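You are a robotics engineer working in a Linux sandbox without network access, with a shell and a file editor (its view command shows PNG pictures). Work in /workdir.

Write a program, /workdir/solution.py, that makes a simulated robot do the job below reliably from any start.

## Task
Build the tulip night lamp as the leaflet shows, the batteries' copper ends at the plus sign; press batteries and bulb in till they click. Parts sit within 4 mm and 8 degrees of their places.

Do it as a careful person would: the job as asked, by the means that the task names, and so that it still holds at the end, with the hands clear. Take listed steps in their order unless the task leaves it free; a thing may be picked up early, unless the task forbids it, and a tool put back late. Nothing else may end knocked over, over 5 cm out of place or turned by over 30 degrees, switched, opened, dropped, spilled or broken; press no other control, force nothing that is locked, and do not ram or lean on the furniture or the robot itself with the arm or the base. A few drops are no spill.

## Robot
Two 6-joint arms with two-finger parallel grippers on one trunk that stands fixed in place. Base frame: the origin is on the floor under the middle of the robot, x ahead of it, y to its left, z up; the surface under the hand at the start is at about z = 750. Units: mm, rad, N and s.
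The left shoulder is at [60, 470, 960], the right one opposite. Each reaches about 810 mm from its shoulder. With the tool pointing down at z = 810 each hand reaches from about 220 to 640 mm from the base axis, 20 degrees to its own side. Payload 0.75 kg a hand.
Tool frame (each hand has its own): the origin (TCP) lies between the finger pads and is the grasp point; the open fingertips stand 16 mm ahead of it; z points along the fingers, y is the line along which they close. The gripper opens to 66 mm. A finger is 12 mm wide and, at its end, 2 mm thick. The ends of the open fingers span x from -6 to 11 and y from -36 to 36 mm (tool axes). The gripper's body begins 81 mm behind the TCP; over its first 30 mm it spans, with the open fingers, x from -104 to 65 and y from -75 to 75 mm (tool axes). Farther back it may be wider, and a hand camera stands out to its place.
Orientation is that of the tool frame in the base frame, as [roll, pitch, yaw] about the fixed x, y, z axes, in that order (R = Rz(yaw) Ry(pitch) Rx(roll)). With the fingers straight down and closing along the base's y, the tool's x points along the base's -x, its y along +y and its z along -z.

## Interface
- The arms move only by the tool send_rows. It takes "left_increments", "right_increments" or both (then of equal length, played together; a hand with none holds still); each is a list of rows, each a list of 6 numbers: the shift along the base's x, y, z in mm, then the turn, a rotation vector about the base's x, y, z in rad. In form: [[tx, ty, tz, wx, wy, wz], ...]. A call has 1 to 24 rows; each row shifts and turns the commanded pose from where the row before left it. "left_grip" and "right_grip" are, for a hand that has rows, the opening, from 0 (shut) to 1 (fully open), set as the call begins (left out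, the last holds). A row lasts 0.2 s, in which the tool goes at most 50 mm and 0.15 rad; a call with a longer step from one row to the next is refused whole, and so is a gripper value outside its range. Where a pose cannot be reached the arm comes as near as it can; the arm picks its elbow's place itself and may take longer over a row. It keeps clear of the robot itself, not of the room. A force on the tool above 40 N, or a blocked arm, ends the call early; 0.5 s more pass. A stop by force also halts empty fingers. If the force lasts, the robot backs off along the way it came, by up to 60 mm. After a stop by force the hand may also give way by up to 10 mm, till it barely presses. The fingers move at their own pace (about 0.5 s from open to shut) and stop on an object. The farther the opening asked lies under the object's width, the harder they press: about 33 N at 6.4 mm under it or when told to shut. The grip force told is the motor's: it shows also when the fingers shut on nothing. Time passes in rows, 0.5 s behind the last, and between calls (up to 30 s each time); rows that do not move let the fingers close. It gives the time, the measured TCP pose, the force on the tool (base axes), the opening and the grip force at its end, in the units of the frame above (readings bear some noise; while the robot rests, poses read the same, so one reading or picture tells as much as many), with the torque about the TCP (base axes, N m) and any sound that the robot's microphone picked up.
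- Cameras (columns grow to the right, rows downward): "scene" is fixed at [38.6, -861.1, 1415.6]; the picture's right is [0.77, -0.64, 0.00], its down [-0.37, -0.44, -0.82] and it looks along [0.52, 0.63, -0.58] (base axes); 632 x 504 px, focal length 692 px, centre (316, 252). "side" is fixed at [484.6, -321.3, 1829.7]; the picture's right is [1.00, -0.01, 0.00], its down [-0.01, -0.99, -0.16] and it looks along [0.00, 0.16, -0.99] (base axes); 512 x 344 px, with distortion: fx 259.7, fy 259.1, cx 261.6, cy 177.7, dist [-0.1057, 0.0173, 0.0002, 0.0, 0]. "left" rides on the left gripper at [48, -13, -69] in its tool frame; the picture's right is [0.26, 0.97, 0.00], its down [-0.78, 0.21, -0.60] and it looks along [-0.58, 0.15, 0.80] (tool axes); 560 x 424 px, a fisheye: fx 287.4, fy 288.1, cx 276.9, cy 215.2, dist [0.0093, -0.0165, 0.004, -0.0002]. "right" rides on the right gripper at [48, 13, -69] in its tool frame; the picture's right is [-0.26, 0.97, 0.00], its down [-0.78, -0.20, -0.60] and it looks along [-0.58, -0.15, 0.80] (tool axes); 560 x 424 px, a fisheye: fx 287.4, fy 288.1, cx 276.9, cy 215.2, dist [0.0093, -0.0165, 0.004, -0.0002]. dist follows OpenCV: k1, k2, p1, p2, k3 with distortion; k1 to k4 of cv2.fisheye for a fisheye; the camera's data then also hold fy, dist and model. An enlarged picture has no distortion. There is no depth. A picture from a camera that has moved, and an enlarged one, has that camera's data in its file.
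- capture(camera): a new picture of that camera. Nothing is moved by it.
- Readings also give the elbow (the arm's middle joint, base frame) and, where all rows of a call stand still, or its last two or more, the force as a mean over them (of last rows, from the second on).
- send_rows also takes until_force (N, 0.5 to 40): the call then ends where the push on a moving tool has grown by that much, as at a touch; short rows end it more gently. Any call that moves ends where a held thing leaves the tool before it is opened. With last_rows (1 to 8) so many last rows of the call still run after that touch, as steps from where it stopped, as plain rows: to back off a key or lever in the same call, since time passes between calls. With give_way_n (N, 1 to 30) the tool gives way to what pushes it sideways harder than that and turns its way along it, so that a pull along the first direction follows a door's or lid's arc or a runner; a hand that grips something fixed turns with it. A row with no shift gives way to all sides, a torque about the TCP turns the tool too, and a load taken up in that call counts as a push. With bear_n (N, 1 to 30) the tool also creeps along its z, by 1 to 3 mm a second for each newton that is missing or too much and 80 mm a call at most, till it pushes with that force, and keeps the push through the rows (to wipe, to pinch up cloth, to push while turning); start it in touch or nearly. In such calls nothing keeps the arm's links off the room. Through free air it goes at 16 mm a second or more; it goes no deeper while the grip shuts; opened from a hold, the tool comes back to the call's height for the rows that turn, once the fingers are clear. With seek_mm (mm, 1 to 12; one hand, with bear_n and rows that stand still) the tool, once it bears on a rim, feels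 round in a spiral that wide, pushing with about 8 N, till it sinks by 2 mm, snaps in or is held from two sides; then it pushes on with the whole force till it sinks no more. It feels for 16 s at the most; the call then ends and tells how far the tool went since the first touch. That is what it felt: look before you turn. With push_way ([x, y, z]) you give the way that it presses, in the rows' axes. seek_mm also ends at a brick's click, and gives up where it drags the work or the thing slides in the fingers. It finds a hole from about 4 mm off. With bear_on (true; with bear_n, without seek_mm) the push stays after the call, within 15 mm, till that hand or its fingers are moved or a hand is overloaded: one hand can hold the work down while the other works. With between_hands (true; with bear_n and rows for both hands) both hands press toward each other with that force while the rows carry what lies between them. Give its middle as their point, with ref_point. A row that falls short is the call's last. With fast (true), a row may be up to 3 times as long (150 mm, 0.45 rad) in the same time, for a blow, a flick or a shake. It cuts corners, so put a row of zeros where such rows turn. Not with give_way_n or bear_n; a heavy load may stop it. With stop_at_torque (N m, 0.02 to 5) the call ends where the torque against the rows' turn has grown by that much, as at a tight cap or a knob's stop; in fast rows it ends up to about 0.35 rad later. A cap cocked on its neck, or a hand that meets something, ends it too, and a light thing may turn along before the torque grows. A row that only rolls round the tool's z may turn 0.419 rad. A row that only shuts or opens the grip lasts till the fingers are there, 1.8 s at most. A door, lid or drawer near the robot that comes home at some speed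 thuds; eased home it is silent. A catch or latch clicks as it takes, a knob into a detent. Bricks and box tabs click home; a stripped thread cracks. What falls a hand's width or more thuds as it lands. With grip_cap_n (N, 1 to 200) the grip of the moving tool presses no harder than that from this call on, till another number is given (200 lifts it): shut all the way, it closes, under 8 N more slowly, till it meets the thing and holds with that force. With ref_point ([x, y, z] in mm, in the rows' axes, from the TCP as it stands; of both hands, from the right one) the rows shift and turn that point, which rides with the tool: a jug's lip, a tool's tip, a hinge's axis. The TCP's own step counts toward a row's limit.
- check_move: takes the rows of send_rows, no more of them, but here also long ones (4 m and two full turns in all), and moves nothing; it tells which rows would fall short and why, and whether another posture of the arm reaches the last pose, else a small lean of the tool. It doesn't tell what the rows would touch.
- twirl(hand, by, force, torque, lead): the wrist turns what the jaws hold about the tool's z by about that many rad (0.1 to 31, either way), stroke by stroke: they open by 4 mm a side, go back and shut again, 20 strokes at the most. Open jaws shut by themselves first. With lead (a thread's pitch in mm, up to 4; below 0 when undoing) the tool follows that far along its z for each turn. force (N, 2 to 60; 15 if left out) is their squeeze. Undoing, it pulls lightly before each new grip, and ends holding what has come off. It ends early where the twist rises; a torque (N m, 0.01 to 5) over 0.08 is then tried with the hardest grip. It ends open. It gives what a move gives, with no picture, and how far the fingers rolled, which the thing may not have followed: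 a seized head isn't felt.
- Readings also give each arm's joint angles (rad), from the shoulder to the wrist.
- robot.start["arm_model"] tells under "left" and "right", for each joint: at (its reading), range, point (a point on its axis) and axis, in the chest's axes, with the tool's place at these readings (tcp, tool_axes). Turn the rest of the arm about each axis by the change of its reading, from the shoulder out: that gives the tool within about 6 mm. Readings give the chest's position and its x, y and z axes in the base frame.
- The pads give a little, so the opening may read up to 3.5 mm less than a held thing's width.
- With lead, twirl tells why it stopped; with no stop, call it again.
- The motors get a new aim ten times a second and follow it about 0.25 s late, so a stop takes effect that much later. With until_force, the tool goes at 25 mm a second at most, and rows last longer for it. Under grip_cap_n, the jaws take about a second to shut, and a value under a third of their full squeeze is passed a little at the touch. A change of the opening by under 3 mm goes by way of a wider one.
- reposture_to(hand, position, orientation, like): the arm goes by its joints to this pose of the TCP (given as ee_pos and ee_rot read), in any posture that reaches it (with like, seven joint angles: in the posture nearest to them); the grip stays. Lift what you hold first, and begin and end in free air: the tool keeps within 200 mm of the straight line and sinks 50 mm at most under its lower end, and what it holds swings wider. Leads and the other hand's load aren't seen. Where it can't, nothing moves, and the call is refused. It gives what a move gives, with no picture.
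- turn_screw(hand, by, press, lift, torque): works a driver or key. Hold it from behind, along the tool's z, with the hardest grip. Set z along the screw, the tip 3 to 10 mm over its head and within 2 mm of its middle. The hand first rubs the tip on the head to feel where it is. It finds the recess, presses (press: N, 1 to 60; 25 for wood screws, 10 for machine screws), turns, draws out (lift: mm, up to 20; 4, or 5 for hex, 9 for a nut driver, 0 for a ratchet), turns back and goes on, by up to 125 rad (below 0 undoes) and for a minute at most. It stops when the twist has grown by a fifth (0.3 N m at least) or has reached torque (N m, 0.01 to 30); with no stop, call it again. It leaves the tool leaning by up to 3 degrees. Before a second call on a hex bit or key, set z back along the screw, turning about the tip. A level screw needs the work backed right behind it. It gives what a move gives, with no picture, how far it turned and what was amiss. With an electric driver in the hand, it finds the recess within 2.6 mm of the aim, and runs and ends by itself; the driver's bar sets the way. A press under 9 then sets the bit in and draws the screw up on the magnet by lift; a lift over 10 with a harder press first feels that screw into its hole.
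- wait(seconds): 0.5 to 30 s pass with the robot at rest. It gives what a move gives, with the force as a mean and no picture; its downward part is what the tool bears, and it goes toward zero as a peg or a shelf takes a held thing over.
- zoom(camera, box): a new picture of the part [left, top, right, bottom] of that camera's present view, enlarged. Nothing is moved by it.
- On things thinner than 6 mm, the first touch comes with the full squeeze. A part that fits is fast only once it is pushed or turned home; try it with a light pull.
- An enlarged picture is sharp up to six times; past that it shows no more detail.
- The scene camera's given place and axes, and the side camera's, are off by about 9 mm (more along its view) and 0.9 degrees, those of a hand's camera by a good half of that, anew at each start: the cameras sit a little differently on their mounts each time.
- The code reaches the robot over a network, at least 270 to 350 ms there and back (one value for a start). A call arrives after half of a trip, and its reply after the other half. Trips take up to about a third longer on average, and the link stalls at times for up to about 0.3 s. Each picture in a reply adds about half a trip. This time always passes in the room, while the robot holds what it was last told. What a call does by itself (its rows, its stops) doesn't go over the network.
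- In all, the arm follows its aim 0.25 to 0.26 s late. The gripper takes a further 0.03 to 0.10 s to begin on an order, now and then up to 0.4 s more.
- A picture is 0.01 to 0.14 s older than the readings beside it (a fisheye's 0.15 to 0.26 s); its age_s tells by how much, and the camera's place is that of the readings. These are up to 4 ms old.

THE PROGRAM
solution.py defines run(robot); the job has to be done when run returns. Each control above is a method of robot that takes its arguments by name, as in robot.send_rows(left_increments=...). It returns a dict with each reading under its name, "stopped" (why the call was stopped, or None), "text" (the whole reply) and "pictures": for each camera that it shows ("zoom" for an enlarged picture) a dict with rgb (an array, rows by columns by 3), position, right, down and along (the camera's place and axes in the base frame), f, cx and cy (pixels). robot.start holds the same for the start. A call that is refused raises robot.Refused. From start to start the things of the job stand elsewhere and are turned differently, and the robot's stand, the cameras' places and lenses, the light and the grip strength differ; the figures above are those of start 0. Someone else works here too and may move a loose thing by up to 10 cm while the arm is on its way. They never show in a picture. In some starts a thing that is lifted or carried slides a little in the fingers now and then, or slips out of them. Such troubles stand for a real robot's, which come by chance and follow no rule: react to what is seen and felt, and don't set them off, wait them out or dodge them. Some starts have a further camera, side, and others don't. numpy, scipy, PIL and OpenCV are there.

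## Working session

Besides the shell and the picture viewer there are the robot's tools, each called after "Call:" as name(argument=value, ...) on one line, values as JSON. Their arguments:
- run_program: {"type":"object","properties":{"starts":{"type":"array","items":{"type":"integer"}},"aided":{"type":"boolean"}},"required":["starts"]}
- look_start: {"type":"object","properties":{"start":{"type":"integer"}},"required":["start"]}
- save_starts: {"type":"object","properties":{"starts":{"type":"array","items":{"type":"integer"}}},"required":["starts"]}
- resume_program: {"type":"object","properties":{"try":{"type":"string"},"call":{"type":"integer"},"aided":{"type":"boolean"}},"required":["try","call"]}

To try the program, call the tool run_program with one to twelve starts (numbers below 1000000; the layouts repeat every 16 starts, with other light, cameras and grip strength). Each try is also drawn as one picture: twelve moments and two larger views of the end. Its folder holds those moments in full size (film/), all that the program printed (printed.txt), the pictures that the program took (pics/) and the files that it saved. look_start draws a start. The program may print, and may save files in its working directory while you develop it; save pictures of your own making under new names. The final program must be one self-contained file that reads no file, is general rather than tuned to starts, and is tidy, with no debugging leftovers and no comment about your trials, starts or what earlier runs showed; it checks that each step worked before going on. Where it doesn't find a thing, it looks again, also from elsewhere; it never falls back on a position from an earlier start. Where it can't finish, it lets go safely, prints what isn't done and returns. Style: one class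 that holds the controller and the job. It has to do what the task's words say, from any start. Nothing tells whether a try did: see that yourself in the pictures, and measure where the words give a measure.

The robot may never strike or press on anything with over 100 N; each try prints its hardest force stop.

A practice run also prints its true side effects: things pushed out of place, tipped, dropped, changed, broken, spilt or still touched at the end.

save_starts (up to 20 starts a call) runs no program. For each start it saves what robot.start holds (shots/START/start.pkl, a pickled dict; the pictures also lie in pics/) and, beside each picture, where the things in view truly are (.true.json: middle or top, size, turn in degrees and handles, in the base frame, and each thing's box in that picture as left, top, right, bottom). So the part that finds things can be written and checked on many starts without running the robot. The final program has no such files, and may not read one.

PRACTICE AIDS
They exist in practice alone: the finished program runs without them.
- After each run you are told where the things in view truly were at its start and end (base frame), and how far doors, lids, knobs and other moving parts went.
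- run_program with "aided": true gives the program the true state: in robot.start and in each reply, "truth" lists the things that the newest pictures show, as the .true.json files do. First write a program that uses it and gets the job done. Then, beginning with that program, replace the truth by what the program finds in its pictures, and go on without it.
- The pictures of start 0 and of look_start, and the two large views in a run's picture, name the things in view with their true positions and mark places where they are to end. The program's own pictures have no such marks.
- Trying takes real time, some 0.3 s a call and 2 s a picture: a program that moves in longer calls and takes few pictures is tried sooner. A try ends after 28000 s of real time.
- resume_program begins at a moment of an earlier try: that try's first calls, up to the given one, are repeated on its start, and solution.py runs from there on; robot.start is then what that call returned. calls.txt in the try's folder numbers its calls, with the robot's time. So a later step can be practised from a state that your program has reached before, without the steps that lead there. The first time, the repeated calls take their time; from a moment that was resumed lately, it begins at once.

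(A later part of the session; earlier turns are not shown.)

```bash
cd /workdir && cat src/c_parts.py src/e_reach.py
```

```text
# ---------------------------------------------------------------- the things on the table

ROUND = 36
PLUS = (35.3, 2.6, 10.7)
RACK = np.array([(x, 41, 8) for x in (-75, 0, 75)])
DECK_HOLES = [rot(Z * a) @ X * 20.1 for a in np.radians([90, 210, 330])]


def solid(pieces, step=2., fuzz=0., turns=1, sign=None, rests=(), marks=(), headings=1):
    """A shape, and what tells it in a picture.

    step spaces the points of its outline and fuzz tells how ragged its pink edges are. It looks the same after
    each of so many turns about z. sign is the colour, radius and place of its most telling patch, rests are
    the ways it can lie on the table, each with the number of headings to try, and marks are coloured points
    that tell which of so many headings it has.
    """
    skin = []
    for part in pieces:
        sides = zip(part.corners, np.roll(part.corners, -1, 0))
        a, b = np.vstack([part.corners] + [spread(start, end, 15) for start, end in sides]).T
        if part.kind == 'lathe':
            skin += [apply(part.T @ turn, np.c_[a, 0 * a, b]) for turn in spins(12)]
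        else:
            skin += [apply(part.T, np.c_[a, b, 0 * a + z]) for z in (0, part.height)]
    skin = np.vstack(skin)
    hull = skin[ConvexHull(skin).vertices]
    skin = skin[np.unique(np.round(skin / 8), axis=0, return_index=True)[1]]
    middle = (hull.min(0) + hull.max(0)) / 2
    return Record(pieces=pieces, step=step, fuzz=fuzz, turns=turns, sign=sign, rests=rests, marks=marks,
                  headings=headings, skin=skin, hull=hull, middle=middle, squash=np.eye(3),
                  radius=norm(hull - middle, axis=1).max())


def squashed(shape, way, share):
    """The shape pressed together along a direction, to a share of its width."""
    return Record(**{**vars(shape), 'squash': np.eye(3) - (1 - share) * np.outer(way, way)})


def standing(height, headings):
    return pose(p=Z * height), headings


def lying(height, rise):
    return pose(frame([np.cos(rise), 0, np.sin(rise)], Z), Z * height), 24


def foot_wall(colour):
    rim = [(66, 2.5), (66, 40.8), (64, 43), (58.9, 43), (56.9, 41.4)]
    inside = [(56.9, 30), (52.5, 30), (52.5, 10.7), (0, 10.7), (0, 0), (63.5, 0)]
    return lathe([(r, z, colour) for r, z in rim] + [(r, z, None) for r, z in inside])


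def foot_shape():
    pieces = [foot_wall('wood')]
    for y in (-21, 21):
        pieces.append(box((-26.1, y - 3.9, 10.7), (26.1, y + 3.9, 12.2), 'black'))
        for end in (-1, 1):
            pieces.append(box((26.1 * end, y - 7.2, 10.7), (28.9 * end, y + 7.2, 23.4), 'black'))
            pieces += [box((17.3 * end, y + 7.8 * side, 10.7), (22.7 * end, y + 9.9 * side, 20.9), 'black')
                       for side in (-1, 1)]
    arm = np.array([(5.4, -2), (5.4, 2), (2, 2)])
    plus = np.vstack([arm @ rot(Z * k * np.pi / 2)[:2, :2].T for k in range(4)]) + PLUS[:2]
    strips = [(x, y, 12.2) for x in (-12, -4, 4, 12) for y in (-21, 21)]
    return solid(pieces + [prism(plus, 'red', .2, pose(p=Z * 10.7))], sign=('wood', 60, Z * 30),
                 rests=[standing(0, 1)], marks=[('black', strips), ('red', [PLUS] * 8)], headings=120)


def closed_foot_shape():
    """The foot once the deck hides its inside; its wood looks pale through the dome."""
    return solid([foot_wall('pale')], turns=ROUND, sign=('wood', 60, Z * 30), rests=[standing(0, 1)])


def board_shape():
    pegs = [box((x - 3, y - 1.5, 8), (x + 3, y + 1.5, 14), None) for x in (-90, -50, -15, 25) for y in (-41, -60)]
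    pieces = [box((-120, -85, 0), (120, 85, 8), 'wood', False), box((-87, 29, 8), (87, 53, 28), 'wood'),
              box((73, -62, 8), (97, -38, 22), 'wood'), box((67, -10, 8), (83, 6, 16), None)]
    return solid(pieces + pegs, 4., sign=('wood', 95, Z * 8), rests=[standing(0, 24)],
                 marks=[('pink', [hole + 91 * Z for hole in RACK])], headings=2)


def leaflet_shape():
    slope = pose(frame([-.84, 0, .55], -Y))
    hem = piece('prism', [(-140, 0, 'white'), (140, 0, 'white'), (140, 120, None), (-140, 120, 'white')], slope, .5)
    return solid([hem, prism([(2, 0), (243, 0), (243, 352), (232, 352)], None, 280, pose(rot(X * np.pi / 2), Y * 140))], 6.)


def deck_shape():
    body = lathe([(2.2, 0, None), (56.1, 0, 'green'), (56.1, 4, 'green'), (27.8, 4, 'green'), (27.8, 24, 'green'),
                  (27, 24, None), (26, 24, None), (26, 17, None), (14, 17, None), (14, 24, None), (13, 24, 'green'),
                  (7.2, 24, 'gold'), (4.5, 24, 'green'), (2.2, 20.7, 'hole')])
    bush = [(2.2, 17, None), (6, 17, None), (6, 24, None), (4.3, 24, 'green'), (2.2, 20.7, 'hole')]
    return solid([body] + [lathe(bush, pose(p=hole)) for hole in DECK_HOLES], turns=3, sign=('green', 50, Z * 10),
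                 rests=[standing(4, 1)], marks=[('hole', [hole + Z * 21.5 for hole in DECK_HOLES])], headings=40)


def battery_shape():
    return solid([lathe([(0, -25, 'teal'), (6.7, -25, 'teal'), (7.05, -24.6, 'teal'), (7.05, 9.1, 'copper'),
                         (7.05, 23.2, 'copper'), (6.7, 23.6, 'any'), (0, 23.6, None)])],
                 1., turns=ROUND, sign=('teal', 10, Z * -8), rests=[lying(10, 0)])


def bulb_shape():
    return solid([lathe([(0, 0, 'gold'), (.9, 0, 'gold'), (2.05, 2, 'gold'), (2.05, 14.1, 'white'),
                         (6.45, 14.1, 'white'), (6.45, 25.9, 'white'), (5.9, 25.9, 'cream'), (8, 31.5, 'cream'),
                         (8, 40.4, 'cream'), (5, 45.2, 'cream'), (0, 45.2, None)])],
                 1., turns=ROUND, sign=('cream', 8, Z * 35), rests=[lying(8, .09)])


def tulip_shape():
    head = [(3.9, 75), (8.8, 80), (11.3, 85), (12.4, 91), (11.2, 97), (9.8, 102), (8.2, 105)]
    stem = [(0, 0), (.6, 0), (1.95, 2.5), (1.95, 69)]
    return solid([lathe([(r, z, 'stem') for r, z in stem] + [(r, z, 'pink') for r, z in head] + [(0, 105, None)])],
                 1., 1.2, ROUND, sign=('pink', 13, Z * 91), rests=[standing(7, 1), lying(4, .11)])


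def dome_shape():
    crown = [(55.5 * np.cos(a), 85.5 + 55.5 * np.sin(a), 'glass') for a in np.linspace(0, 1.08, 6)]
    return solid([lathe([(0, 0, None), (55.5, 0, 'glass')] + crown + [(15, 138.9, None), (0, 138.9, None)]),
                  lathe([(0, 139, 'wood'), (15, 139, 'wood'), (15, 142.7, 'wood'), (7.9, 142.7, 'wood'),
                         (7.9, 165.1, 'wood'), (5.8, 168, 'wood'), (0, 168, None)])],
                 turns=ROUND, sign=('knob', 13, Z * 150), rests=[(pose(rot(Y * .08), Z * 7), 8)])


def ring_shape():
    a = np.arange(16) * np.pi / 8
    loops = [prism(np.c_[x + 10.65 * np.cos(a), 9 + 7.5 * np.sin(a)], 'pink', 12.05,
                   pose(rot(X * np.pi / 2), Y * -11.65)) for x in (-11.8, 11.8)]
    tube = lathe([(8.75, 0, 'pink'), (13.55, 0, 'pink'), (13.55, 14, 'pink'), (8.75, 14, 'pink')], merges=True)
    return solid([tube] + loops, 1., sign=('pink', 20, (0, -8, 10)), rests=[standing(4, 24)])


SHAPES = {'foot': foot_shape(), 'lamp': closed_foot_shape(), 'board': board_shape(), 'deck': deck_shape(),
          'battery': battery_shape(), 'bulb': bulb_shape(), 'tulip': tulip_shape(), 'dome': dome_shape(),
          'ring': ring_shape(), 'leaflet': leaflet_shape(),
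          'stand': solid([box((-300, -560, 0), (190, 560, 835), None)]),
          'unseen': solid([box((620, -500, 0), (900, 500, 1150), None)])}

# ---------------------------------------------------------------- the gripper and the room around it

OPEN = 66.
FINGER = [np.array([(x, y, z) for z, across, through in sections for x in across for y in through], float)
          for sections in ([(16, (-5, 10), (0, 2.5)), (-32, (-21, 20), (5.5, 24)), (-54, (-26, 22), (8, 25))],
                           [(-34, (0, 22), (5.5, 24)), (-42, (0, 28), (6, 25)), (-50, (0, 28), (7, 25)),
                            (-66, (-24, 21), (8, 25))])]


def blend(points, count):
    """Points along all straight lines between the given ones."""
    share = np.linspace(0, 1, count)[:, None, None, None]
    return (points[:, None] * share + points[None] * (1 - share)).reshape(-1, points.shape[1])


def finger_mask(lens, mount, gap, size):
    """The pixels of a hand's camera that its fingers or its lens's rim cover."""
    mask = np.ones(size, np.uint8)
    cv2.circle(mask, tuple(int(c) for c in lens.centre), 296, 0, -1)
    for corners, side in product(FINGER, (-1, 1)):
        pixels = project(lens, apply(inv(mount), blend((corners + Y * gap / 2) * (1, side, 1), 7)))
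        cv2.fillConvexPoly(mask, cv2.convexHull(np.round(pixels).astype(np.int32)), 1)
    return cv2.dilate(mask, np.ones((5, 5), np.uint8)).astype(np.float32)


@lru_cache
def gripper(hand, gap):
    """Balls (x, y, z, radius) that fill the gripper, in the tool's axes."""
    finger = []
    for back in (1, 4, 8, 13, 20, 30, 42, 58, 76):
        inner, outer = .117 * back, min(2.2 + .47 * back, 26)
        r = (outer - inner) / 2
        row = np.linspace(max(-5.5 - .29 * back, -25) + r, min(10.5 + .22 * back, 26) - r, 5 if back < 10 else 3)
        finger += [(x, gap / 2 + inner + r, 16 - back, r) for x in row]
    body = [(x, y, -92, 14) for x in (-10, 10) for y in range(-63, 64, 21)]
    body += [(x, y, z, 19) for x, z in ((-50, -116), (-72, -119), (-89, -109)) for y in (-10, 10)]
    body += [(x, 13 if hand == 'right' else -13, z, r) for x, z, r in ((51, -80, 16), (30, -87, 10))]
    body += [(-10, 0, -120, 32), (-6, 0, -160, 38), (0, 0, -200, 42)]
    return np.vstack([finger, np.array(finger) * (1, -1, 1, 1), body])


def arm_balls(shoulder, tools, balls):
    """For each tool pose, the tool's balls and those of the forearm, in the base frame."""
    q = inverse(shoulder, tools)
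    elbows = shoulder + Rotation.from_euler('ZY', q[:, :2]).apply(UPPER_ARM)
    forearm = np.linspace(tools[:, :3, 3] - HAND * tools[:, :3, 2], elbows, 6, axis=1)[:, 1:]
    centres = np.concatenate([balls[..., :3] @ tools[:, :3, :3].swapaxes(1, 2) + tools[:, None, :3, 3], forearm], 1)
    sizes = np.c_[np.broadcast_to(balls[..., 3], (len(q), balls.shape[-2])), np.full((len(q), 5), 42)]
    return np.dstack([centres, sizes])


def room(balls, things, floor=TABLE, enough=30.):
    """Each ball's gap to the floor and the things, as far as it is not more than enough."""
    centres, sizes = balls[..., :3].reshape(-1, 3), balls[..., 3].ravel()
    gaps = np.minimum(centres[:, 2] - sizes - floor, enough)
    for thing in things:
        hull = apply(thing.T, thing.shape.hull)
        close = np.flatnonzero(np.maximum(hull.min(0) - centres, centres - hull.max(0)).max(1) < gaps + sizes)
        local = apply(inv(thing.T), centres[close])
        for part in thing.shape.pieces if len(close) else []:
            near = norm(local - part.centre, axis=1) - part.radius < gaps[close] + sizes[close]
            gaps[close[near]] = np.minimum(gaps[close[near]], distance(part, local[near]) - sizes[close[near]])
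    return gaps.reshape(balls.shape[:-1])


def strain(shoulder, T):
    """How awkward a tool pose is for an arm; infinite means out of reach."""
    q = inverse(shoulder, T)
    stretch = norm(T[..., :3, 3] - HAND * T[..., :3, 2] - shoulder, axis=-1)
    spare = np.minimum(q - LOWEST, HIGHEST - q)
    cost = ((np.maximum(0, stretch - 555) / 25) ** 2 + 2 * (np.maximum(0, 1 - spare / .35) ** 2).sum(-1)
            + .1 * q[..., 3] ** 2 + .05 * q[..., 5] ** 2)
    return np.where((stretch > 596) | (spare.min(-1) < 0), np.inf, cost)


def dead_band(shoulder, q):
    """How far each joint's aim runs ahead of it before it moves."""
    T, _, points = chain(shoulder, q)
    lever = np.hypot(*(points[3] + 80 * T[:3, 2] - shoulder)[:2])
    return np.array([3, 6 + lever / 52, 6.2, 3.8, 4, 2.6]) / 1000


def slant(shoulder, T):
    """A way down to a pose on which none of the three big joints rests: the joints' rates and the shift."""
    J = jacobian(shoulder, inverse(shoulder, T), T[:3, 3] - HAND * T[:3, 2])[:3, :3]
    levers = norm(J, axis=0)
    down = np.linalg.solve(J, -Z) * levers
    rates = np.where(down < -1e-6, -1, 1) * np.maximum(abs(down), .3) / levers
    return rates, J @ rates


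def sweep(shoulder, vias, step):
    """Joint angles through the vias, setting off and stopping gently, with at most step mm from one to the next."""
    path = []
    for a, b in zip(vias, vias[1:]):
        poses = [forward(shoulder, q) for q in np.linspace(a, b, 7)]
        length = 6 * max(norm(step_between(A, B) * [1, 1, 1, 260, 260, 260]) for A, B in zip(poses, poses[1:]))
        count = int(np.ceil(length / step)) + 2 if length > .1 else 0
        pace = np.minimum(np.minimum(np.arange(count), np.arange(count)[::-1]) + 1, 3)
        path += [a + (b - a) * share for share in np.cumsum(pace) / max(1, pace.sum())]
    return path


# ---------------------------------------------------------------- ways to hold the parts


def holds(width, point, depth, leans, openings=(12, 6), headings=(0,)):
    """Tool poses in a part's frame that pinch it at a point, so deep along the fingers.

    At a lean of 0 the fingers point down the part's axis; a positive lean lowers the camera. Each lean, in
    degrees, comes with its cost.
    """
    found = []
    for (lean, cost), (rank, opening), heading in product(leans.items(), enumerate(openings), headings):
        R = rot(Z * np.radians(heading)) @ rot(-Y * np.radians(lean)) @ DOWN
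        found.append(Record(T=pose(R, point - R @ (2.5, 0, depth)), point=point, width=width,
                            gap=min(OPEN, width + opening), cost=cost + 1.5 * rank))
    return found


def handling(ways, reach_in, entry, hover, mouth=0, stop=-2, push=0, within=1., squeeze=200, shut=0., give=6,
             soft=False):
    """How a part is handled.

    The fingers go reach_in mm straight down around it. It is carried to its seat no lower than hover mm above it,
    begins to enclose other parts at the height mouth, goes straight down from the height entry and is aimed at
    the height stop. push is the most force its click may take, and it has to be within so many mm of the seat's
    axis. The fingers press with at most squeeze N and shut to a share of its width; the opening may then read
    give mm less than that width. A soft part is squashed.
    """
    return Record(holds=ways, reach_in=reach_in, entry=entry, hover=hover, mouth=mouth, stop=stop, push=push,
                  within=within, squeeze=squeeze, shut=shut, give=give, soft=soft)


def battery_holds():
    return [hold for tilt, depth in ((0, 11), (15, 12), (30, 13.5), (45, 15))
            for hold in holds(14, Z * 0, depth, {lean + way * tilt: (tilt / 25) ** 2
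                                                 for lean in (-90, 90) for way in (-1, 1)})]


def ring_holds():
    """The ring is pinched across its tube, beside the bow, or less well across tube and bow."""
    return [hold for tilt, depth, cost in ((0, 9, 0), (15, 10.5, .2), (30, 12.5, 2))
            for width, y, headings, extra in ((26, 2.5, (90, 270), 0), (35, -4.5, (0, 180), 2.5))
            for hold in holds(width, np.array([0, y, 8]), depth, {-tilt: 1.5 * cost + extra, tilt: cost + extra},
                              (13, 7), headings)]


BULB_LEANS = {45: 1, 55: 0, 65: .2, 75: 1, 90: 1.5, 110: 1, 130: 2, -45: 4, -60: 3, -75: 2.5, -90: 1.5, -110: 1, -130: 2}
TULIP_LEANS = {0: .6, 15: .1, 25: 0, 33: .1, 40: .5, 48: 2.5, 57: 4, 70: 6}
HANDLING = {
    'battery': handling(battery_holds(), 14, 14, 45, push=30, within=.6),
    'deck': handling(holds(55.6, Z * 16, 10, {0: .3, 12: 0, 24: .5, 36: 2}, (11,), range(0, 120, 15)), 18, 16, 40),
    'bulb': handling(holds(16, Z * 35, 12.5, BULB_LEANS), 14, 17, 42, push=30),
    'tulip': handling(holds(25, Z * 91, 7, TULIP_LEANS, (11, 5)), 26, 26, 134, mouth=110,
                      squeeze=12, give=17, soft=True),
    'dome': handling(holds(15.8, Z * 157, 7, {0: 1, 12: .3, 22: 0, 32: .4, 42: 1.5}, (20,)), 22, 12, 138,
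                     mouth=114, within=1.2),
    'ring': handling(ring_holds(), 16, 28, 52, stop=2, within=.7, shut=.93, soft=True),
}
```

```bash
cd /workdir && cat src/d_vision.py; cat trace.py
```

```text
# ---------------------------------------------------------------- pictures


def ramp(x, zero, one):
    return np.clip((x - zero) / (one - zero), 0, 1)


def band(x, a, b, c, d):
    return ramp(x, a, b) * ramp(x, d, c)


COLOURS = {
    'wood': lambda h, s, v: band(h, 14, 22, 42, 52) * ramp(s, .22, .36) * ramp(v, .08, .16),
    'pale': lambda h, s, v: band(h, 8, 18, 44, 56) * ramp(s, .07, .17) * ramp(v, .08, .16),
    'knob': lambda h, s, v: band(h, 14, 22, 40, 48) * ramp(s, .26, .55) * ramp(v, .12, .25),
    'black': lambda h, s, v: ramp(s + v, .8, .58),
    'red': lambda h, s, v: band(h, -20, -10, 8, 16) * ramp(s, .45, .6) * ramp(v, .12, .2),
    'green': lambda h, s, v: band(h, 75, 90, 130, 145) * ramp(s, .2, .32) * ramp(v, .05, .1),
    'stem': lambda h, s, v: band(h, 112, 128, 165, 178) * ramp(s, .2, .35) * ramp(v, .04, .09),
    'hole': lambda h, s, v: 1 - v,
    'teal': lambda h, s, v: band(h, 162, 174, 198, 210) * ramp(s, .22, .38) * ramp(v, .06, .12),
    'copper': lambda h, s, v: band(h, 0, 8, 23, 29) * ramp(s, .42, .58) * ramp(v, .12, .22),
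    'pink': lambda h, s, v: band(h, -48, -38, -14, -4) * ramp(s, .18, .3) * ramp(v, .1, .2),
    'gold': lambda h, s, v: band(h, 28, 36, 62, 75) * ramp(s, .22, .4) * ramp(v, .12, .22),
    'cream': lambda h, s, v: band(h, 36, 43, 65, 85) * band(s, .05, .12, .4, .55) * ramp(v, .25, .42),
    'white': lambda h, s, v: ramp(s, .2, .1) * ramp(v, .25, .42),
    'glass': lambda h, s, v: np.sqrt(v * (1 - s)),
    'any': lambda h, s, v: .6 + 0 * v,
}


def member(colour, rgb):
    """How well each pixel fits a colour's name, from 0 to 1."""
    h, s, v = cv2.split(cv2.cvtColor(rgb.astype(np.float32) / 255, cv2.COLOR_RGB2HSV))
    return COLOURS[colour](np.where(h > 270, h - 360, h), s, v).astype(np.float32)


def colour_gains(rgb):
    """The gains that take the cast out of a camera's greys."""
    pixels = cv2.GaussianBlur(rgb.astype(np.float32), (0, 0), 2).reshape(-1, 3)
    greys = pixels[(np.ptp(pixels, axis=1) < .2 * pixels.max(1)) & (pixels.max(1) > 25)]
    return np.median(greys.mean(1, keepdims=True) / greys, 0) * np.float32([1, 1.01, .99])


def tint(view, colour, blur):
    """Where a view shows a colour, blurred by so many pixels."""
    key = colour, round(max(.6, blur), 1)
    if key not in view.tints:
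        view.tints[key] = cv2.GaussianBlur(member(colour, view.tone) * (1 - view.mask), (0, 0), key[1])
    return view.tints[key]


def lens_of(picture):
    return Record(f=np.array([picture['f'], picture.get('fy', picture['f'])]),
                  centre=np.array([picture['cx'], picture['cy']]),
                  k=np.array(picture['dist']) if picture.get('model') == 'fisheye' else None)


def camera_of(picture):
    u, _, vt = np.linalg.svd(np.array([picture[axis] for axis in ('right', 'down', 'along')]).T)
    return pose(u @ vt, picture['position'])


def bend(k, t):
    return t * (1 + t ** 2 * (k[0] + t ** 2 * (k[1] + t ** 2 * (k[2] + t ** 2 * k[3]))))


def project(lens, points):
    """Pixels of points given in the camera's axes."""
    flat, depth = points[..., :2], points[..., 2:]
    if lens.k is None:
        return flat / np.maximum(depth, 1e-3) * lens.f + lens.centre
    r = norm(flat, axis=-1, keepdims=True) + 1e-9
    return flat / r * bend(lens.k, np.arctan2(r, depth)) * lens.f + lens.centre


def pixels_of(view, points):
    return project(view.lens, apply(inv(view.T), points))


def rays_of(view, pixels):
    """Directions of sight, in the base frame."""
    flat = (np.asarray(pixels, float) - view.lens.centre) / view.lens.f
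    r = norm(flat, axis=-1, keepdims=True) + 1e-9
    t = np.arctan(r) if view.lens.k is None else r - (bend(view.lens.k, r) - r)
    return np.concatenate([flat / r * np.sin(t), np.cos(t)], -1) @ view.T[:3, :3].T


def sample(image, pixels, outside=None):
    at = np.asarray(pixels, np.float32)
    border = dict(borderMode=cv2.BORDER_REPLICATE) if outside is None else dict(borderValue=outside)
    return cv2.remap(image, at[..., 0], at[..., 1], cv2.INTER_LINEAR, **border)


def covered(view, pixels):
    """Whether pixels lie outside the picture or behind the fingers."""
    return sample(view.mask, pixels, 1.) > .3


# ---------------------------------------------------------------- fitting a shape to pictures

FINEST = .7
SHEEN = 1.8
FEWEST = 10
ALIKE = 8


def find_edges(view, shape, T, reach, others):
    """For each point of the shape's outline, the likeliest edge within reach pixels across it."""
    seen = inv(view.T) @ T
    points, tangents, ways, colours = outline(shape, inv(seen)[:3, 3], [(s, inv(T) @ P) for s, P in others])
    pixels = project(view.lens, apply(seen, points))
    keep = ~covered(view, pixels[None])[0] if len(points) else np.zeros(0, bool)
    if keep.sum() < 8:
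        return None
    points, tangents, ways, colours, pixels = (a[keep] for a in (points, tangents, ways, colours, pixels))
    across = unit(project(view.lens, apply(seen, points + .05 * tangents)) - pixels)[:, ::-1] * (1, -1)
    across *= np.sign(((project(view.lens, apply(seen, points + .05 * ways)) - pixels) * across).sum(1))[:, None]
    sheen = int(2 * SHEEN / view.grain)
    offsets = np.arange(-int(2 * reach) - 7 - sheen, int(2 * reach) + 8) / 2
    tone = sample(view.tone, pixels[:, None] + across[:, None] * offsets[None, :, None])
    fits = np.zeros(tone.shape[:2], np.float32)
    for colour in set(colours):
        fits[colours == colour] = member(colour, tone[colours == colour])
    inside = np.maximum(fits, .45 * np.maximum.accumulate(fits, 1))
    tone, fits, inside, offsets = tone[:, sheen:], fits[:, sheen:], inside[:, sheen:], offsets[sheen:]
    slope = norm(tone[:, 7:-3] - tone[:, 3:-7], axis=2)
    worth = (slope / (slope + 12) * inside[:, :-10] * (1 - .7 * fits[:, 10:]))[:, 1:-1]
    worth *= (slope[:, 1:-1] >= slope[:, :-2]) & (slope[:, 1:-1] > slope[:, 2:])
    offsets = offsets[6:-6]
    best, row = np.argmax(worth * np.exp(-.7 * (offsets / reach) ** 2), 1), np.arange(len(points))
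    a, b, c = (slope[row, best + i] for i in range(3))
    offset = offsets[best] + np.clip(.25 * (a - c) / np.minimum(a - 2 * b + c, -1e-6), -.25, .25)
    return Record(points=points, across=across, colours=colours, worth=worth[row, best],
                  targets=pixels + across * offset[:, None])


def misfit(view, edges, T):
    """The edges' distances from the outline, and how these change with the shape's pose."""
    seen = inv(view.T) @ T
    pixels = project(view.lens, apply(seen, edges.points))
    moved = project(view.lens, apply(seen, edges.points + .01 * np.eye(3)[:, None]))
    G = ((moved - pixels) * edges.across).sum(2).T / .01
    return ((edges.targets - pixels) * edges.across).sum(1), np.hstack([G, np.cross(edges.points, G)])


def coarser(view, point, grain):
    """The view with pixels no finer than grain mm at the point; its own grain is told."""
    own = norm(point - view.T[:3, 3]) / view.lens.f[0]
    k = min(1., own / grain)
    tone, mask = (cv2.resize(image, None, fx=k, fy=k, interpolation=cv2.INTER_AREA)
                  for image in (view.tone, view.mask))
    lens = Record(f=view.lens.f * k, centre=(view.lens.centre + .5) * k - .5, k=view.lens.k)
    return Record(lens=lens, T=view.T, tone=tone, mask=mask, tints={}, grain=own / k)


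def fit(views, shape, T, error, spreads, others=(), pivot=np.eye(4)):
    """The shape's pose, as the first view has it, that best explains the edges in all the views.

    It is drawn toward the pose T, which is up to error mm off and is trusted to the six spreads along and about
    the axes of a pivot in its own frame. Each further camera may be a little off, and each view may swell or
    shrink the outline.
    """
    plays = [1e-3] + [1. if view.arm is views[0].arm else 3. for view in views[1:]]
    spreads = np.concatenate([spreads] + [[play, play, play, .5, .5] for play in plays])
    start, own = T, np.zeros((len(views), 5))
    trust = block_diag(pivot[:3, :3].T, pivot[:3, :3].T, np.eye(own.size))
    trust[:3, 3:6] = np.cross(pivot[:3, 3], pivot[:3, :3].T)
    trust /= spreads[:, None]
    for reach in [error, *np.geomspace(error, FINEST, 2 + int(1.6 * np.log(error / FINEST))), FINEST]:
        scaled = [coarser(view, apply(T, shape.middle), reach / 4) for view in views]
        found = [find_edges(view, shape, shifted(T, slip), max(2.5, (reach + shape.fuzz) / view.grain), others)
                 for view, slip in zip(scaled, own[:, :3])]
        for width in (2.5, 1.5, 1.):
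            off = inv(start) @ T
            rates = [trust @ block_diag(off[:3, :3], off[:3, :3], np.eye(own.size))]
            misses = [-np.r_[untwist(inv(pivot) @ off @ pivot), own.ravel()] / spreads]
            for i, (view, edges) in enumerate(zip(scaled, found)):
                if edges is None:
                    continue
                r, J = misfit(view, edges, shifted(T, own[i, :3]))
                fuzzy = (edges.colours == 'pink') & (shape.fuzz > 0)
                blur = np.hypot(1, fuzzy * shape.fuzz / view.grain)
                edges.good = (abs(r) < np.maximum(1.3 * blur, .45 / view.grain)) & (edges.worth > .07)
                swell = np.c_[~fuzzy, fuzzy] * blur[:, None]
                r -= swell @ own[i, 3:]
                weight = np.sqrt(np.minimum(3 * edges.worth, 1) / ALIKE) / (1 + (r / width / blur) ** 2) / blur
                rate = np.c_[J, np.kron(np.eye(len(views))[i], np.c_[J[:, :3] @ T[:3, :3].T, swell])]
                rates.append(rate * weight[:, None])
                misses.append(r * weight)
            rates = np.vstack(rates)
            doubt = inv(rates.T @ rates)
            step = doubt @ rates.T @ np.concatenate(misses)
            T, own = T @ twist(step[:6]), own + step[6:].reshape(-1, 5)
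    good, colours = (found[0].good, found[0].colours) if found[0] else np.zeros((2, 0))
    hits, counts = np.array([(good[colours == c].sum(), (colours == c).sum()) for c in set(colours)] or [(0, 0)]).T
    weakest = ((hits + FEWEST) / (counts + FEWEST)).min()
    return Record(T=T, view=views[0], share=hits.sum() / (len(good) + FEWEST) * min(1, .55 + weakest), weakest=weakest,
                  even=np.mean(hits / (counts + FEWEST)), count=len(good), doubt=doubt[:6, :6], edges=found, slips=own[:, :3], scaled=scaled)


def likeness(view, shape, poses, width):
    """How well the shape's colours fill its outline, for many poses that look much alike."""
    seen = inv(view.T) @ np.asarray(poses)
    points, _, ways, colours = outline(shape, inv(seen[len(seen) // 2])[:3, 3])
    pick = slice(None, None, max(1, len(points) // 120))
    points, ways, colours = points[pick], ways[pick], colours[pick]
    total = np.zeros(len(seen))
    for colour, sign in product(set(colours) - {'any'}, (1, -1)):
        at = (points - sign * width * ways)[colours == colour]
        pixels = project(view.lens, np.einsum('kij,nj->kni', seen[:, :3, :3], at) + seen[:, None, :3, 3])
        total += sign * sample(tint(view, colour, width / 2 / view.grain), pixels, 0.).sum(1)
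    return total / max(1, len(points))


def search(view, shape, starts, error, count=1, turn=0.):
    """The few poses at which the shape's colours match best, each within error mm and a turn of one of the starts."""
    middle = apply(starts[0], shape.middle)
    steps, scaled, found = np.linspace(-error, error, 11), coarser(view, middle, error / 16), []
    shifts = np.array(list(product(steps, steps, steps[2::3]))) @ frame(middle - view.T[:3, 3]).T
    for T in starts:
        poses = np.tile(T, (len(shifts), 1, 1))
        poses[:, :3, 3] += shifts
        scores = likeness(scaled, shape, poses, min(error / 4, 2.5 * shape.step))
        found.append((scores.max(), poses[scores.argmax()]))
    best = [T for _, T in sorted(found, key=lambda item: -item[0])[:count]]
    if error < 9:
        return best
    turns = {-2 * turn / 3, 0, 2 * turn / 3}
    return [search(view, shape, [swung(T, apply(T, shape.middle), Z * a) for a in turns], error / 3, 1, turn / 3)[0]
            for T in best]


def turn_to_marks(view, shape, T):
    """The pose turned about its axis if that clearly brings the shape's marks onto their colours."""
    poses = T @ np.array(spins(shape.headings, 2 * np.pi / shape.turns))
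    scaled, total = coarser(view, T[:3, 3], .5), 0
    for colour, points in shape.marks:
        pixels = pixels_of(scaled, np.array([apply(P, points) for P in poses]))
        total += sample(tint(scaled, colour, 1.5 / scaled.grain), pixels, 0.).sum(1)
    total[0] += .1 + .25 * np.ptp(total)
    return poses[np.argmax(total)]


def onto_stem_end(view, T, pinch, others):
    """A held tulip's pose, swung about the pinch till its tip is where the view shows the stem to end."""
    eye, heights = view.T[:3, 3], np.arange(-60, 36, .5)
    line, across = apply(T, heights[:, None] * Z), unit(np.cross(T[:3, 2], eye - pinch))
    pixels = pixels_of(view, np.array([line + across * side for side in (-3.2, -.4, 0, .4, 3.2)]))
    tone, unseen = sample(view.tone, pixels), covered(view, pixels).any(0)
    middle = tone[1:4].mean(0, keepdims=True)
    contrast = norm(tone[[0, 4]] - middle, axis=2).min(0)
    end = np.argmin(np.cumsum(member('stem', middle)[0] * contrast / (contrast + 8) * ~unseen - .2))
    best = min((swung(T, pinch, across * a) for a in np.arange(-120, 121) * .003),
               key=lambda P: angle(P[:3, 3] - eye, line[end] - eye))
    sight = spread(best[:3, 3], eye, 3)[1:]
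    hidden = any(distance(part, apply(inv(P), sight)).min() < 1.5 for shape, P in others for part in opaque(shape))
    return T if hidden or heights[end] > 33 or unseen[max(0, end - 3)] and heights[end] > 0 else best


def patches(view, colour, radius, level):
    """Places at a level where the view shows a patch of that colour and about that size, best first."""
    cell = max(2.5, radius / 8)
    xs, ys = np.arange(170, 700, cell), np.arange(-330, 330, cell) + view.T[1, 3]
    grid = np.stack(np.broadcast_arrays(xs[:, None], ys[None], level), -1)
    image = sample(tint(view, colour, .6), pixels_of(view, grid), 0.)
    inside, around = (cv2.GaussianBlur(image, (0, 0), k * radius / cell) for k in (.6, 1.5))
    score = inside - around
    peaks = np.argwhere((score > .04) & (score == cv2.dilate(score, np.ones((int(2 * radius / cell),) * 2))))
    return [grid[i, j] for i, j in sorted(peaks, key=lambda peak: -score[tuple(peak)])]


def recognise(view, shape, starts, error, others, spreads):
    """The best fit of a shape from any of the starts, which differ in heading; its marks then set the heading.

    A lying part that fits badly is also tried as if it leant on something.
    """
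    results, turn = [], np.pi / len(starts) * (len(starts) > 1)
    for tilt in (0, .38, -.38) if abs(starts[0][2, 2]) < .7 else (0,):
        tilted = [swung(T, apply(T, shape.sign[2]), tilt * np.cross(T[:3, 2], Z)) for T in starts]
        results += [fit([view], shape, T, 3 + shape.radius / 20, spreads, others)
                    for T in search(view, shape, tilted, error, 3, turn)]
        best = max(results, key=lambda result: result.share)
        if best.share > .78:
            break
    return fit([view], shape, turn_to_marks(view, shape, best.T), 2, spreads, others) if shape.marks else best


def unexplained(view, point, colour, others):
    """Whether none of the others is in front of a point, and none of that colour behind it."""
    eye = view.T[:3, 3]
    line = np.linspace(eye, point + (point - eye) * (point[2] - TABLE) / (eye[2] - point[2]), 200)
    for shape, T in others:
        alike = shape.sign and shape.sign[0] == colour.replace('knob', 'wood')
        points = apply(inv(T), line if alike else line[line[:, 2] >= point[2] + 15])
        if any(distance(part, points).min(initial=9) < (6 if alike else 1) for part in opaque(shape)):
            return False
    return True
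import pickle, time, traceback
np.set_printoptions(precision=1,suppress=True,linewidth=200,legacy='1.25')
KIND={'wooden lamp foot':'foot','green moss deck':'deck','pink chenille tulip':'tulip','clear dome':'dome','pink bow ring':'ring','teal battery':'battery','plug-in bulb':'bulb','tulip board':'board'}
LOG=open('log.txt','w'); MAXFINDS=7; MAXSURVEY=26
DEG=np.array([1,1,1,57.3,57.3,57.3])
class Spy:
    def __init__(s,robot): s.r=robot; s.start=robot.start; s.Refused=robot.Refused; s.n=0; s.truth=robot.start.get('truth',[]); s.clock=0
    def __getattr__(s,k):
        def call(**a):
            r=getattr(s.r,k)(**a); s.n+=1; s.clock=r.get('clock',s.clock)
            if r.get('pictures') and 'truth' in r: s.truth=r['truth']
            return r
        return call
def drawn(r,i=0,size=360):
    v,e=r.scaled[i],r.edges[i]; k=max(1,int(900/v.tone.shape[0]))
    im=cv2.resize((255*(np.clip(v.tone,0,255)/255)**.8).astype(np.uint8),None,fx=k,fy=k,interpolation=cv2.INTER_CUBIC)
    if e is None: return cv2.resize(im,(size,size))
    uv=pixels_of(v,apply(shifted(r.T,r.slips[i]),e.points))
    c=((uv.min(0)+uv.max(0))/2*k); q=max(np.ptp(uv,axis=0).max()*k*.7,30); z=size/2/q
    im=cv2.warpAffine(im,np.array([[z,0,size/2-c[0]*z],[0,z,size/2-c[1]*z]]),(size,size),flags=cv2.INTER_LINEAR)
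    for p,g in zip(uv,e.good): cv2.circle(im,tuple(int(round(x)) for x in (((p+.5)*k-.5)-c)*z+size/2),1,(0,255,255) if g else (255,0,0),-1)
    return im
Base=LampBuilder
class Dev(Base):
    def __init__(s,robot):
        s.spy=Spy(robot); global RESUME; RESUME=None
        if robot.start['clock']>1:
            import glob
            q=np.r_[joints_read('right',robot.start),joints_read('left',robot.start)]
            c=[(np.abs(np.concatenate([a['q'] for a in pickle.load(open(f,'rb'))['arms']])-q).max(),-int(f.split('/')[3][:3]),f) for f in glob.glob('/workdir/runs/*/state_*.pkl') if int(f.split('/')[3][:3])>=15]
            RESUME=min(c,key=lambda x:(round(x[0],3),x[1]))[2]; print(RESUME,min(c)[0],file=LOG)
        if RESUME: s.spy.start=dict(robot.start,pictures=pickle.load(open('/workdir/shots/0/start.pkl','rb'))['pictures'])
        s.views=[]; s.k=0; Base.__init__(s,s.spy); Dev.me=s
    def say(s,*a): print('[%d %.0fs]'%(s.spy.n,s.spy.clock),*a,flush=True,file=LOG)
    def versus(s,kind,T):
        c=apply(T,SHAPES[kind].middle); t=[t for t in s.spy.truth if KIND.get(t['name'])==kind.replace('lamp','foot')]
        if not t: return ''
        t=min(t,key=lambda t:np.linalg.norm(t['centre']-c)); return 'vs %s'%(c-t['centre'])
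    def save(s,tag,r):
        s.k+=1; im=drawn(r); cv2.putText(im,'%d %s %.2f'%(s.spy.n,tag,r.share),(4,14),0,.5,(255,255,0)); cv2.imwrite('f%03d_%03d_%s.jpg'%(s.spy.n,s.k,tag.replace(' ','_')),im[...,::-1])
    def trace(s,tag,*a):
        if tag=='send':
            arm,rows=a; r=s.reply; rest=r['text']
            snd=[l for l in rest.split('\n') if 'heard' in l.lower()]
            if r['stopped'] or snd: s.say('  !',arm.name,str(r['stopped'])[:90],r.get('heard'),'F',np.array(r[arm.name+'_force']))
            if getattr(s,'loud',0): s.say('    mv',arm.name[0],np.sum(rows,0)*DEG,'->',s.tool(arm)[:3,3],'F',np.array(r[arm.name+'_force']),'gap %.1f'%arm.gap,'g%.1f'%r[arm.name+'_grip_force'])
        elif tag=='look':
            v=a[0]; s.views.append(dict(n=s.spy.n,hand=v.arm.name,q=v.q,T=v.T,gap=v.arm.gap,error=v.arm.error,truth=s.spy.truth,things=[(t.kind,t.T) for t in s.things],held=[(a.name,a.held) for a in s.arms if a.load]))
        elif tag=='fit':
            why,t,r=a; s.say('fit',why,t.kind,'%.2f'%r.share,'moved',step_between(t.T,r.T)*DEG,s.versus(t.kind,r.T)); s.save(why+' '+t.kind,r)
        elif tag=='tip':
            if norm(a[0])>1.5: s.say(tag,a[0])
        elif tag=='landmark': s.say(tag,a[0],[('%.2f'%r.share,r.T[:3,3]) for r,v in a[1]])
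        elif tag=='candidates':
            s.say(tag,a[0],[('%.2f'%r.share,apply(r.T,SHAPES[a[0]].middle)) for r in a[1]])
            for r in a[1][:STOCK.get(a[0],1)+1]: s.save('cand '+a[0],r)
        elif tag=='plan':
            t,p=a; s.say('plan',t.kind,t.T[:3,3],p.arm.name,'cost %.1f'%p.cost,'final' if p.final else 'via %s'%p.goal[:3,3],'lean %.0f'%np.degrees(np.arctan2(-p.hold.T[2,0],-p.hold.T[2,2])),'gap %.0f'%p.gap)
        else: s.say(tag,*[round(float(x),2) if isinstance(x,(float,np.floating)) else x for x in a])
    def take_stock(s):
        if RESUME: return s.restore()
        Base.take_stock(s)
        for a in s.arms: s.say(a.name,a.error*([57.3]*6+[1]*3+[57.3]*3+[1]*3))
        s.say('things',' '.join('%s%s'%(t.kind,t.T[:3,3].round()) for t in s.things)); s.say('cpu',time.process_time())
    def pick(s,*a):
        s.loud=1; r=Base.pick(s,*a); s.loud=0; s.say('picked',r); return r
    def place(s,*a):
        s.loud=1; r=Base.place(s,*a); s.loud=0; s.say('placed',r); return r
    def install(s,t,*a):
        done=[d for d in getattr(s,'done',[]) if d.kind==t.kind]
        if done:
            s.done=[d for d in s.done if d is not done[0]]; s.lamp.append(done[0]); return
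        s.dump(); s.finds=0; s.say('=== install',t.kind)
        return Base.install(s,t,*a)
    def find(s,t):
        s.finds=getattr(s,'finds',0)+1
        if s.finds>MAXFINDS: raise Exception('dev abort')
        return Base.find(s,t)
    def survey(s,arms):
        for v in Base.survey(s,arms):
            s.surveys=getattr(s,'surveys',0)+1
            if s.surveys>MAXSURVEY: raise Exception('dev abort')
            yield v
    def undone(s):
        traceback.print_exc(file=LOG); return Base.undone(s)
    def square_up(s,*a):
        s.loud=1; s.say('square up'); Base.square_up(s,*a); s.loud=0
    def dump(s):
        pickle.dump(dict(arms=[{k:v for k,v in vars(a).items() if k not in('other','load')} for a in s.arms],rng=s.random,things=[(t.kind,t.T,([i for i,p in enumerate(s.lamp) if t is p]+[0])[0]) for t in s.things]),open('state_%03d.pkl'%s.spy.n,'wb'))
    def restore(s):
        st=pickle.load(open(RESUME,'rb')); s.spy.n=int(RESUME[-7:-4]); s.random=st['rng']
        for a,d in zip(s.arms,st['arms']): vars(a).update(d)
        s.read(s.spy.start); s.things=[new_thing(k,T) for k,T,_ in st['things']]; s.foot=(s.of_kind('foot')+s.of_kind('lamp'))[0]; s.board=s.of_kind('board')[0]; s.lamp=[s.foot]; s.floor=TABLE+12
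        s.foot.kind,s.foot.shape='foot',SHAPES['foot']
        s.done=[t for i,t in sorted(((x[2],t) for x,t in zip(st['things'],s.things) if x[2]),key=lambda p:p[0])]
LampBuilder=Dev
plain=run
def run(robot):
    try: plain(robot)
    except Exception: print(traceback.format_exc()[-60:]); traceback.print_exc(file=LOG)
    Dev.me.say('end cpu',time.process_time()); pickle.dump(Dev.me.views,open('views.pkl','wb'))
```

```bash
cd /workdir && cat r2.py seg.py; cat runs/025_start75/log.txt | cut -c1-220 | head -120; ls runs/025_start75 runs/025_start75/pics | head -100
```

```text
import glob,re,sys
for f in sorted(glob.glob('runs/%s*/log.txt'%sys.argv[1])):
    o=[]; last=None
    for l in open(f).read().split('\n'):
        if '=== install' in l: o.append('\n   '+l.split()[-1][:4]+'@'+l[1:l.index(' ')]+':' if l.split()[-1]=='ring' and len(sys.argv)>2 else l.split()[-1][:4].upper()+'@'+l[1:l.index(' ')])
        elif '#### ' in l: o.append('#'+l.split('#### ')[1].replace('variant ','')[:4])
        elif ' plan ' in l: o.append('|%s%s/%s%s'%(re.search(r'\] (right|left) cost',l)[1][0],re.search(r'lean (\S+)',l)[1],re.search(r'cost (\S+)',l)[1].split('.')[0],'' if 'final' in l else '*'))
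        elif ' mv ' in l: last=l
        elif 'picked' in l: o.append('P-' if 'False' in l else 'P'+('(%s,%s)'%tuple(last.split()[-2:]) if len(sys.argv)>2 and 23<float(last.split()[-2])<35 else ''))
        elif 'seated' in l:
            a,b=map(float,l.split()[4:6])
            if a>3 or b>5: o.append('s%.0f/%.0f'%(a,b))
        elif 'placed False' in l: o.append('X')
        elif '] lost' in l: o.append('LOST')
        elif 'left the tool' in l: o.append('!')
        elif 'passed its limit' in l: o.append('F!')
        elif 'thud' in l: o.append('thud')
        elif 'square up' in l: o.append('SQ')
        elif 'fit slid' in l: o.append('slid')
        elif '] checked' in l:
            w=l.split()
            if w[3]!='True' or float(w[4])>2.5 or float(w[5])>4: o.append('chk(%s %.0f %.0f)'%(w[3][0],float(w[4]),float(w[5])))
        elif l.startswith(('Exception','Runtime','Value','Index','Type')): o.append(l[:30])
    print(f.split('/')[1][9:],' '.join(o))
import sys,re,glob
f=glob.glob('runs/%s*%s/log.txt'%tuple(sys.argv[1].split(':')))[0]; a,b=int(sys.argv[2]),int(sys.argv[3]); skip=sys.argv[4] if len(sys.argv)>4 else 'zzz'
for l in open(f):
    m=re.match(r'\[(\d+) ',l)
    if m and a<=int(m[1])<=b and not re.search(skip,l):
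        l=re.sub(r' \d+s\]',']',l); l=re.sub(r'stopped in | \((right|left) hand\): the held thing|; the commanded pose.*?(?= None| thud| snap)','',l); l=re.sub(r'\[ +','[',re.sub(r' +',' ',l)).replace(' 0. 0. 0. ]',']')
        print(l.rstrip()[:150])
[1 6s]   ! left stopped in row 21 (left hand): the arm was blocked; the commanded pose is now the measured None F [-4.6  3.9 -5.7]
[4 8s] fit detect foot 0.03 moved [-13.2 -13.7  12.5   0.9   0.5  -0. ] vs [  50.  -256.9   13. ]
[5 8s] fit detect foot 0.97 moved [-2.7  1.1  1.1  1.2 -1.9 -5.1] vs [14.6  5.4  1.6]
[5 8s] sighting 0.69
[7 17s] fit cal foot 0.97 moved [-1.6  9.2  3.   1.2 -0.1  0.3] vs [-4.1  4.7  3.5]
[7 17s] sighting 1.38
[9 25s] fit cal foot 0.95 moved [-6.4 -0.8  0.7 -0.7  0.4  0.4] vs [-12.8  -2.7   1.2]
[9 25s] sighting 3.96
[11 32s] fit cal foot 0.96 moved [ 0.1 -0.3  0.2  0.2 -0.   0. ] vs [-8.6  0.1  0.7]
[11 32s] sighting 0.3
[13 38s] fit cal foot 0.94 moved [ 0.5 -0.9  0.4 -0.3 -0.   0.1] vs [-7.9 -0.2  0.9]
[13 38s] sighting 2.35
[15 44s] fit cal foot 0.94 moved [-0.8 -0.4 -1.1 -0.5  0.2  0.2] vs [-9.2  0.2 -0.6]
[15 44s] sighting 6.88
[19 51s] fit detect board 0.28 moved [-10.2  -8.   -8.8  -2.6  -1.3  97.9] 
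[22 55s] fit detect board 0.25 moved [-10.2  -8.1  -9.1  -2.7  -1.3  97.9] 
[25 60s] fit detect board 0.26 moved [ -4.6  -8.5 -11.4  -2.3   0.4  97. ] 
[28 65s] fit detect board 0.27 moved [-10.   -8.1  -8.2  -2.4  -1.4  97.9] 
[31 70s] fit detect board 0.26 moved [-10.1  -8.1  -8.1  -2.4  -1.3  97.9] 
[34 74s] fit detect board 0.25 moved [-10.1  -7.9  -7.5  -2.2  -1.5  97.8] 
[37 79s] fit detect board 0.20 moved [-7.5 -7.8 -7.9 -2.4 -1.4 98. ] 
[40 83s] fit detect board 0.18 moved [-7.3 -7.6 -7.3 -2.3 -1.5 98. ] 
[43 88s] fit detect board 0.19 moved [-16.4  -6.6  -2.9  -3.4  -3.  101.9] 
[46 93s] fit detect board 0.21 moved [-5.5 -7.6 -7.5 -2.  -1.1 97.8] 
[49 98s] fit detect board 0.25 moved [-9.6 -8.1 -8.5 -2.6 -1.2 98. ] 
[52 103s] fit detect board 0.20 moved [-7.3 -7.5 -7.4 -2.2 -1.5 98.1] 
Traceback (most recent call last):
  File "solution.py", line 1772, in run
    builder.build()
    ~~~~~~~~~~~~~^^
  File "solution.py", line 1881, in build
    Base.build(s)
    ~~~~~~~~~~^^^
  File "solution.py", line 1740, in build
    self.take_stock()
    ~~~~~~~~~~~~~~~^^
  File "solution.py", line 1839, in take_stock
    Base.take_stock(s)
    ~~~~~~~~~~~~~~~^^^
  File "solution.py", line 1307, in take_stock
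    self.board = self.landmark(left, 'board')
                 ~~~~~~~~~~~~~^^^^^^^^^^^^^^^
  File "solution.py", line 1271, in landmark
    raise RuntimeError(f'the {kind} was not found')
RuntimeError: the board was not found
[53 108s] end cpu 44.101612513
runs/025_start75:
calls.txt
f004_001_detect_foot.jpg
f005_002_detect_foot.jpg
f007_003_cal_foot.jpg
f009_004_cal_foot.jpg
f011_005_cal_foot.jpg
f013_006_cal_foot.jpg
f015_007_cal_foot.jpg
f019_008_detect_board.jpg
f022_009_detect_board.jpg
f025_010_detect_board.jpg
f028_011_detect_board.jpg
f031_012_detect_board.jpg
f034_013_detect_board.jpg
f037_014_detect_board.jpg
f040_015_detect_board.jpg
f043_016_detect_board.jpg
f046_017_detect_board.jpg
f049_018_detect_board.jpg
f052_019_detect_board.jpg
film
film.png
log.txt
pics
printed.txt
solution.py
views.pkl

runs/025_start75/pics:
000_left.json
000_left.png
000_right.json
000_right.png
000_scene.json
000_scene.png
000_side.json
000_side.png
004_right.json
004_right.png
005_zoom.json
005_zoom.png
006_zoom.json
006_zoom.png
009_zoom.json
009_zoom.png
012_zoom.json
012_zoom.png
015_zoom.json
015_zoom.png
018_zoom.json
018_zoom.png
021_zoom.json
021_zoom.png
025_left.json
025_left.png
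026_zoom.json
026_zoom.png
029_left.json
029_left.png
030_zoom.json
030_zoom.png
032_left.json
032_left.png
033_zoom.json
033_zoom.png
036_left.json
036_left.png
037_zoom.json
037_zoom.png
040_left.json
040_left.png
041_zoom.json
041_zoom.png
043_left.json
043_left.png
044_zoom.json
044_zoom.png
047_left.json
047_left.png
048_zoom.json
048_zoom.png
051_left.json
051_left.png
052_zoom.json
052_zoom.png
054_left.json
054_left.png
056_zoom.json
056_zoom.png
058_left.json
058_left.png
059_zoom.json
059_zoom.png
062_left.json
062_left.png
063_zoom.json
063_zoom.png
065_left.json
065_left.png
```

```bash
cd /workdir && head -30 runs/025_start75/calls.txt | cut -c1-260; cat runs/025_start75/printed.txt | tail -20; grep -l "blocked" runs/0*/log.txt; ls runs/025_start75/film
```

```text
1 5.7 s send_rows
2 7.7 s send_rows
3 8.0 s capture
4 8.5 s zoom
5 9.7 s zoom
6 17.4 s send_rows
7 17.7 s zoom
8 24.6 s send_rows
9 24.9 s zoom
10 32.0 s send_rows
11 32.3 s zoom
12 38.5 s send_rows
13 38.8 s zoom
14 43.8 s send_rows
15 44.1 s zoom
16 49.4 s send_rows
17 51.0 s send_rows
18 51.3 s capture
19 51.8 s zoom
20 55.4 s send_rows
21 55.7 s capture
22 56.2 s zoom
23 59.8 s send_rows
24 60.1 s capture
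25 60.6 s zoom
26 64.7 s send_rows
27 65.0 s capture
28 65.5 s zoom
29 69.5 s send_rows
30 69.8 s capture
Stopped: the board was not found. Not in the lamp: tulip, deck, dome, battery, bulb, ring.
runs/025_start75/log.txt
runs/025_start78/log.txt
00_0s.png
01_6s.png
02_25s.png
03_32s.png
04_44s.png
05_50s.png
06_61s.png
07_70s.png
08_84s.png
09_89s.png
10_104s.png
11_108s.png
```

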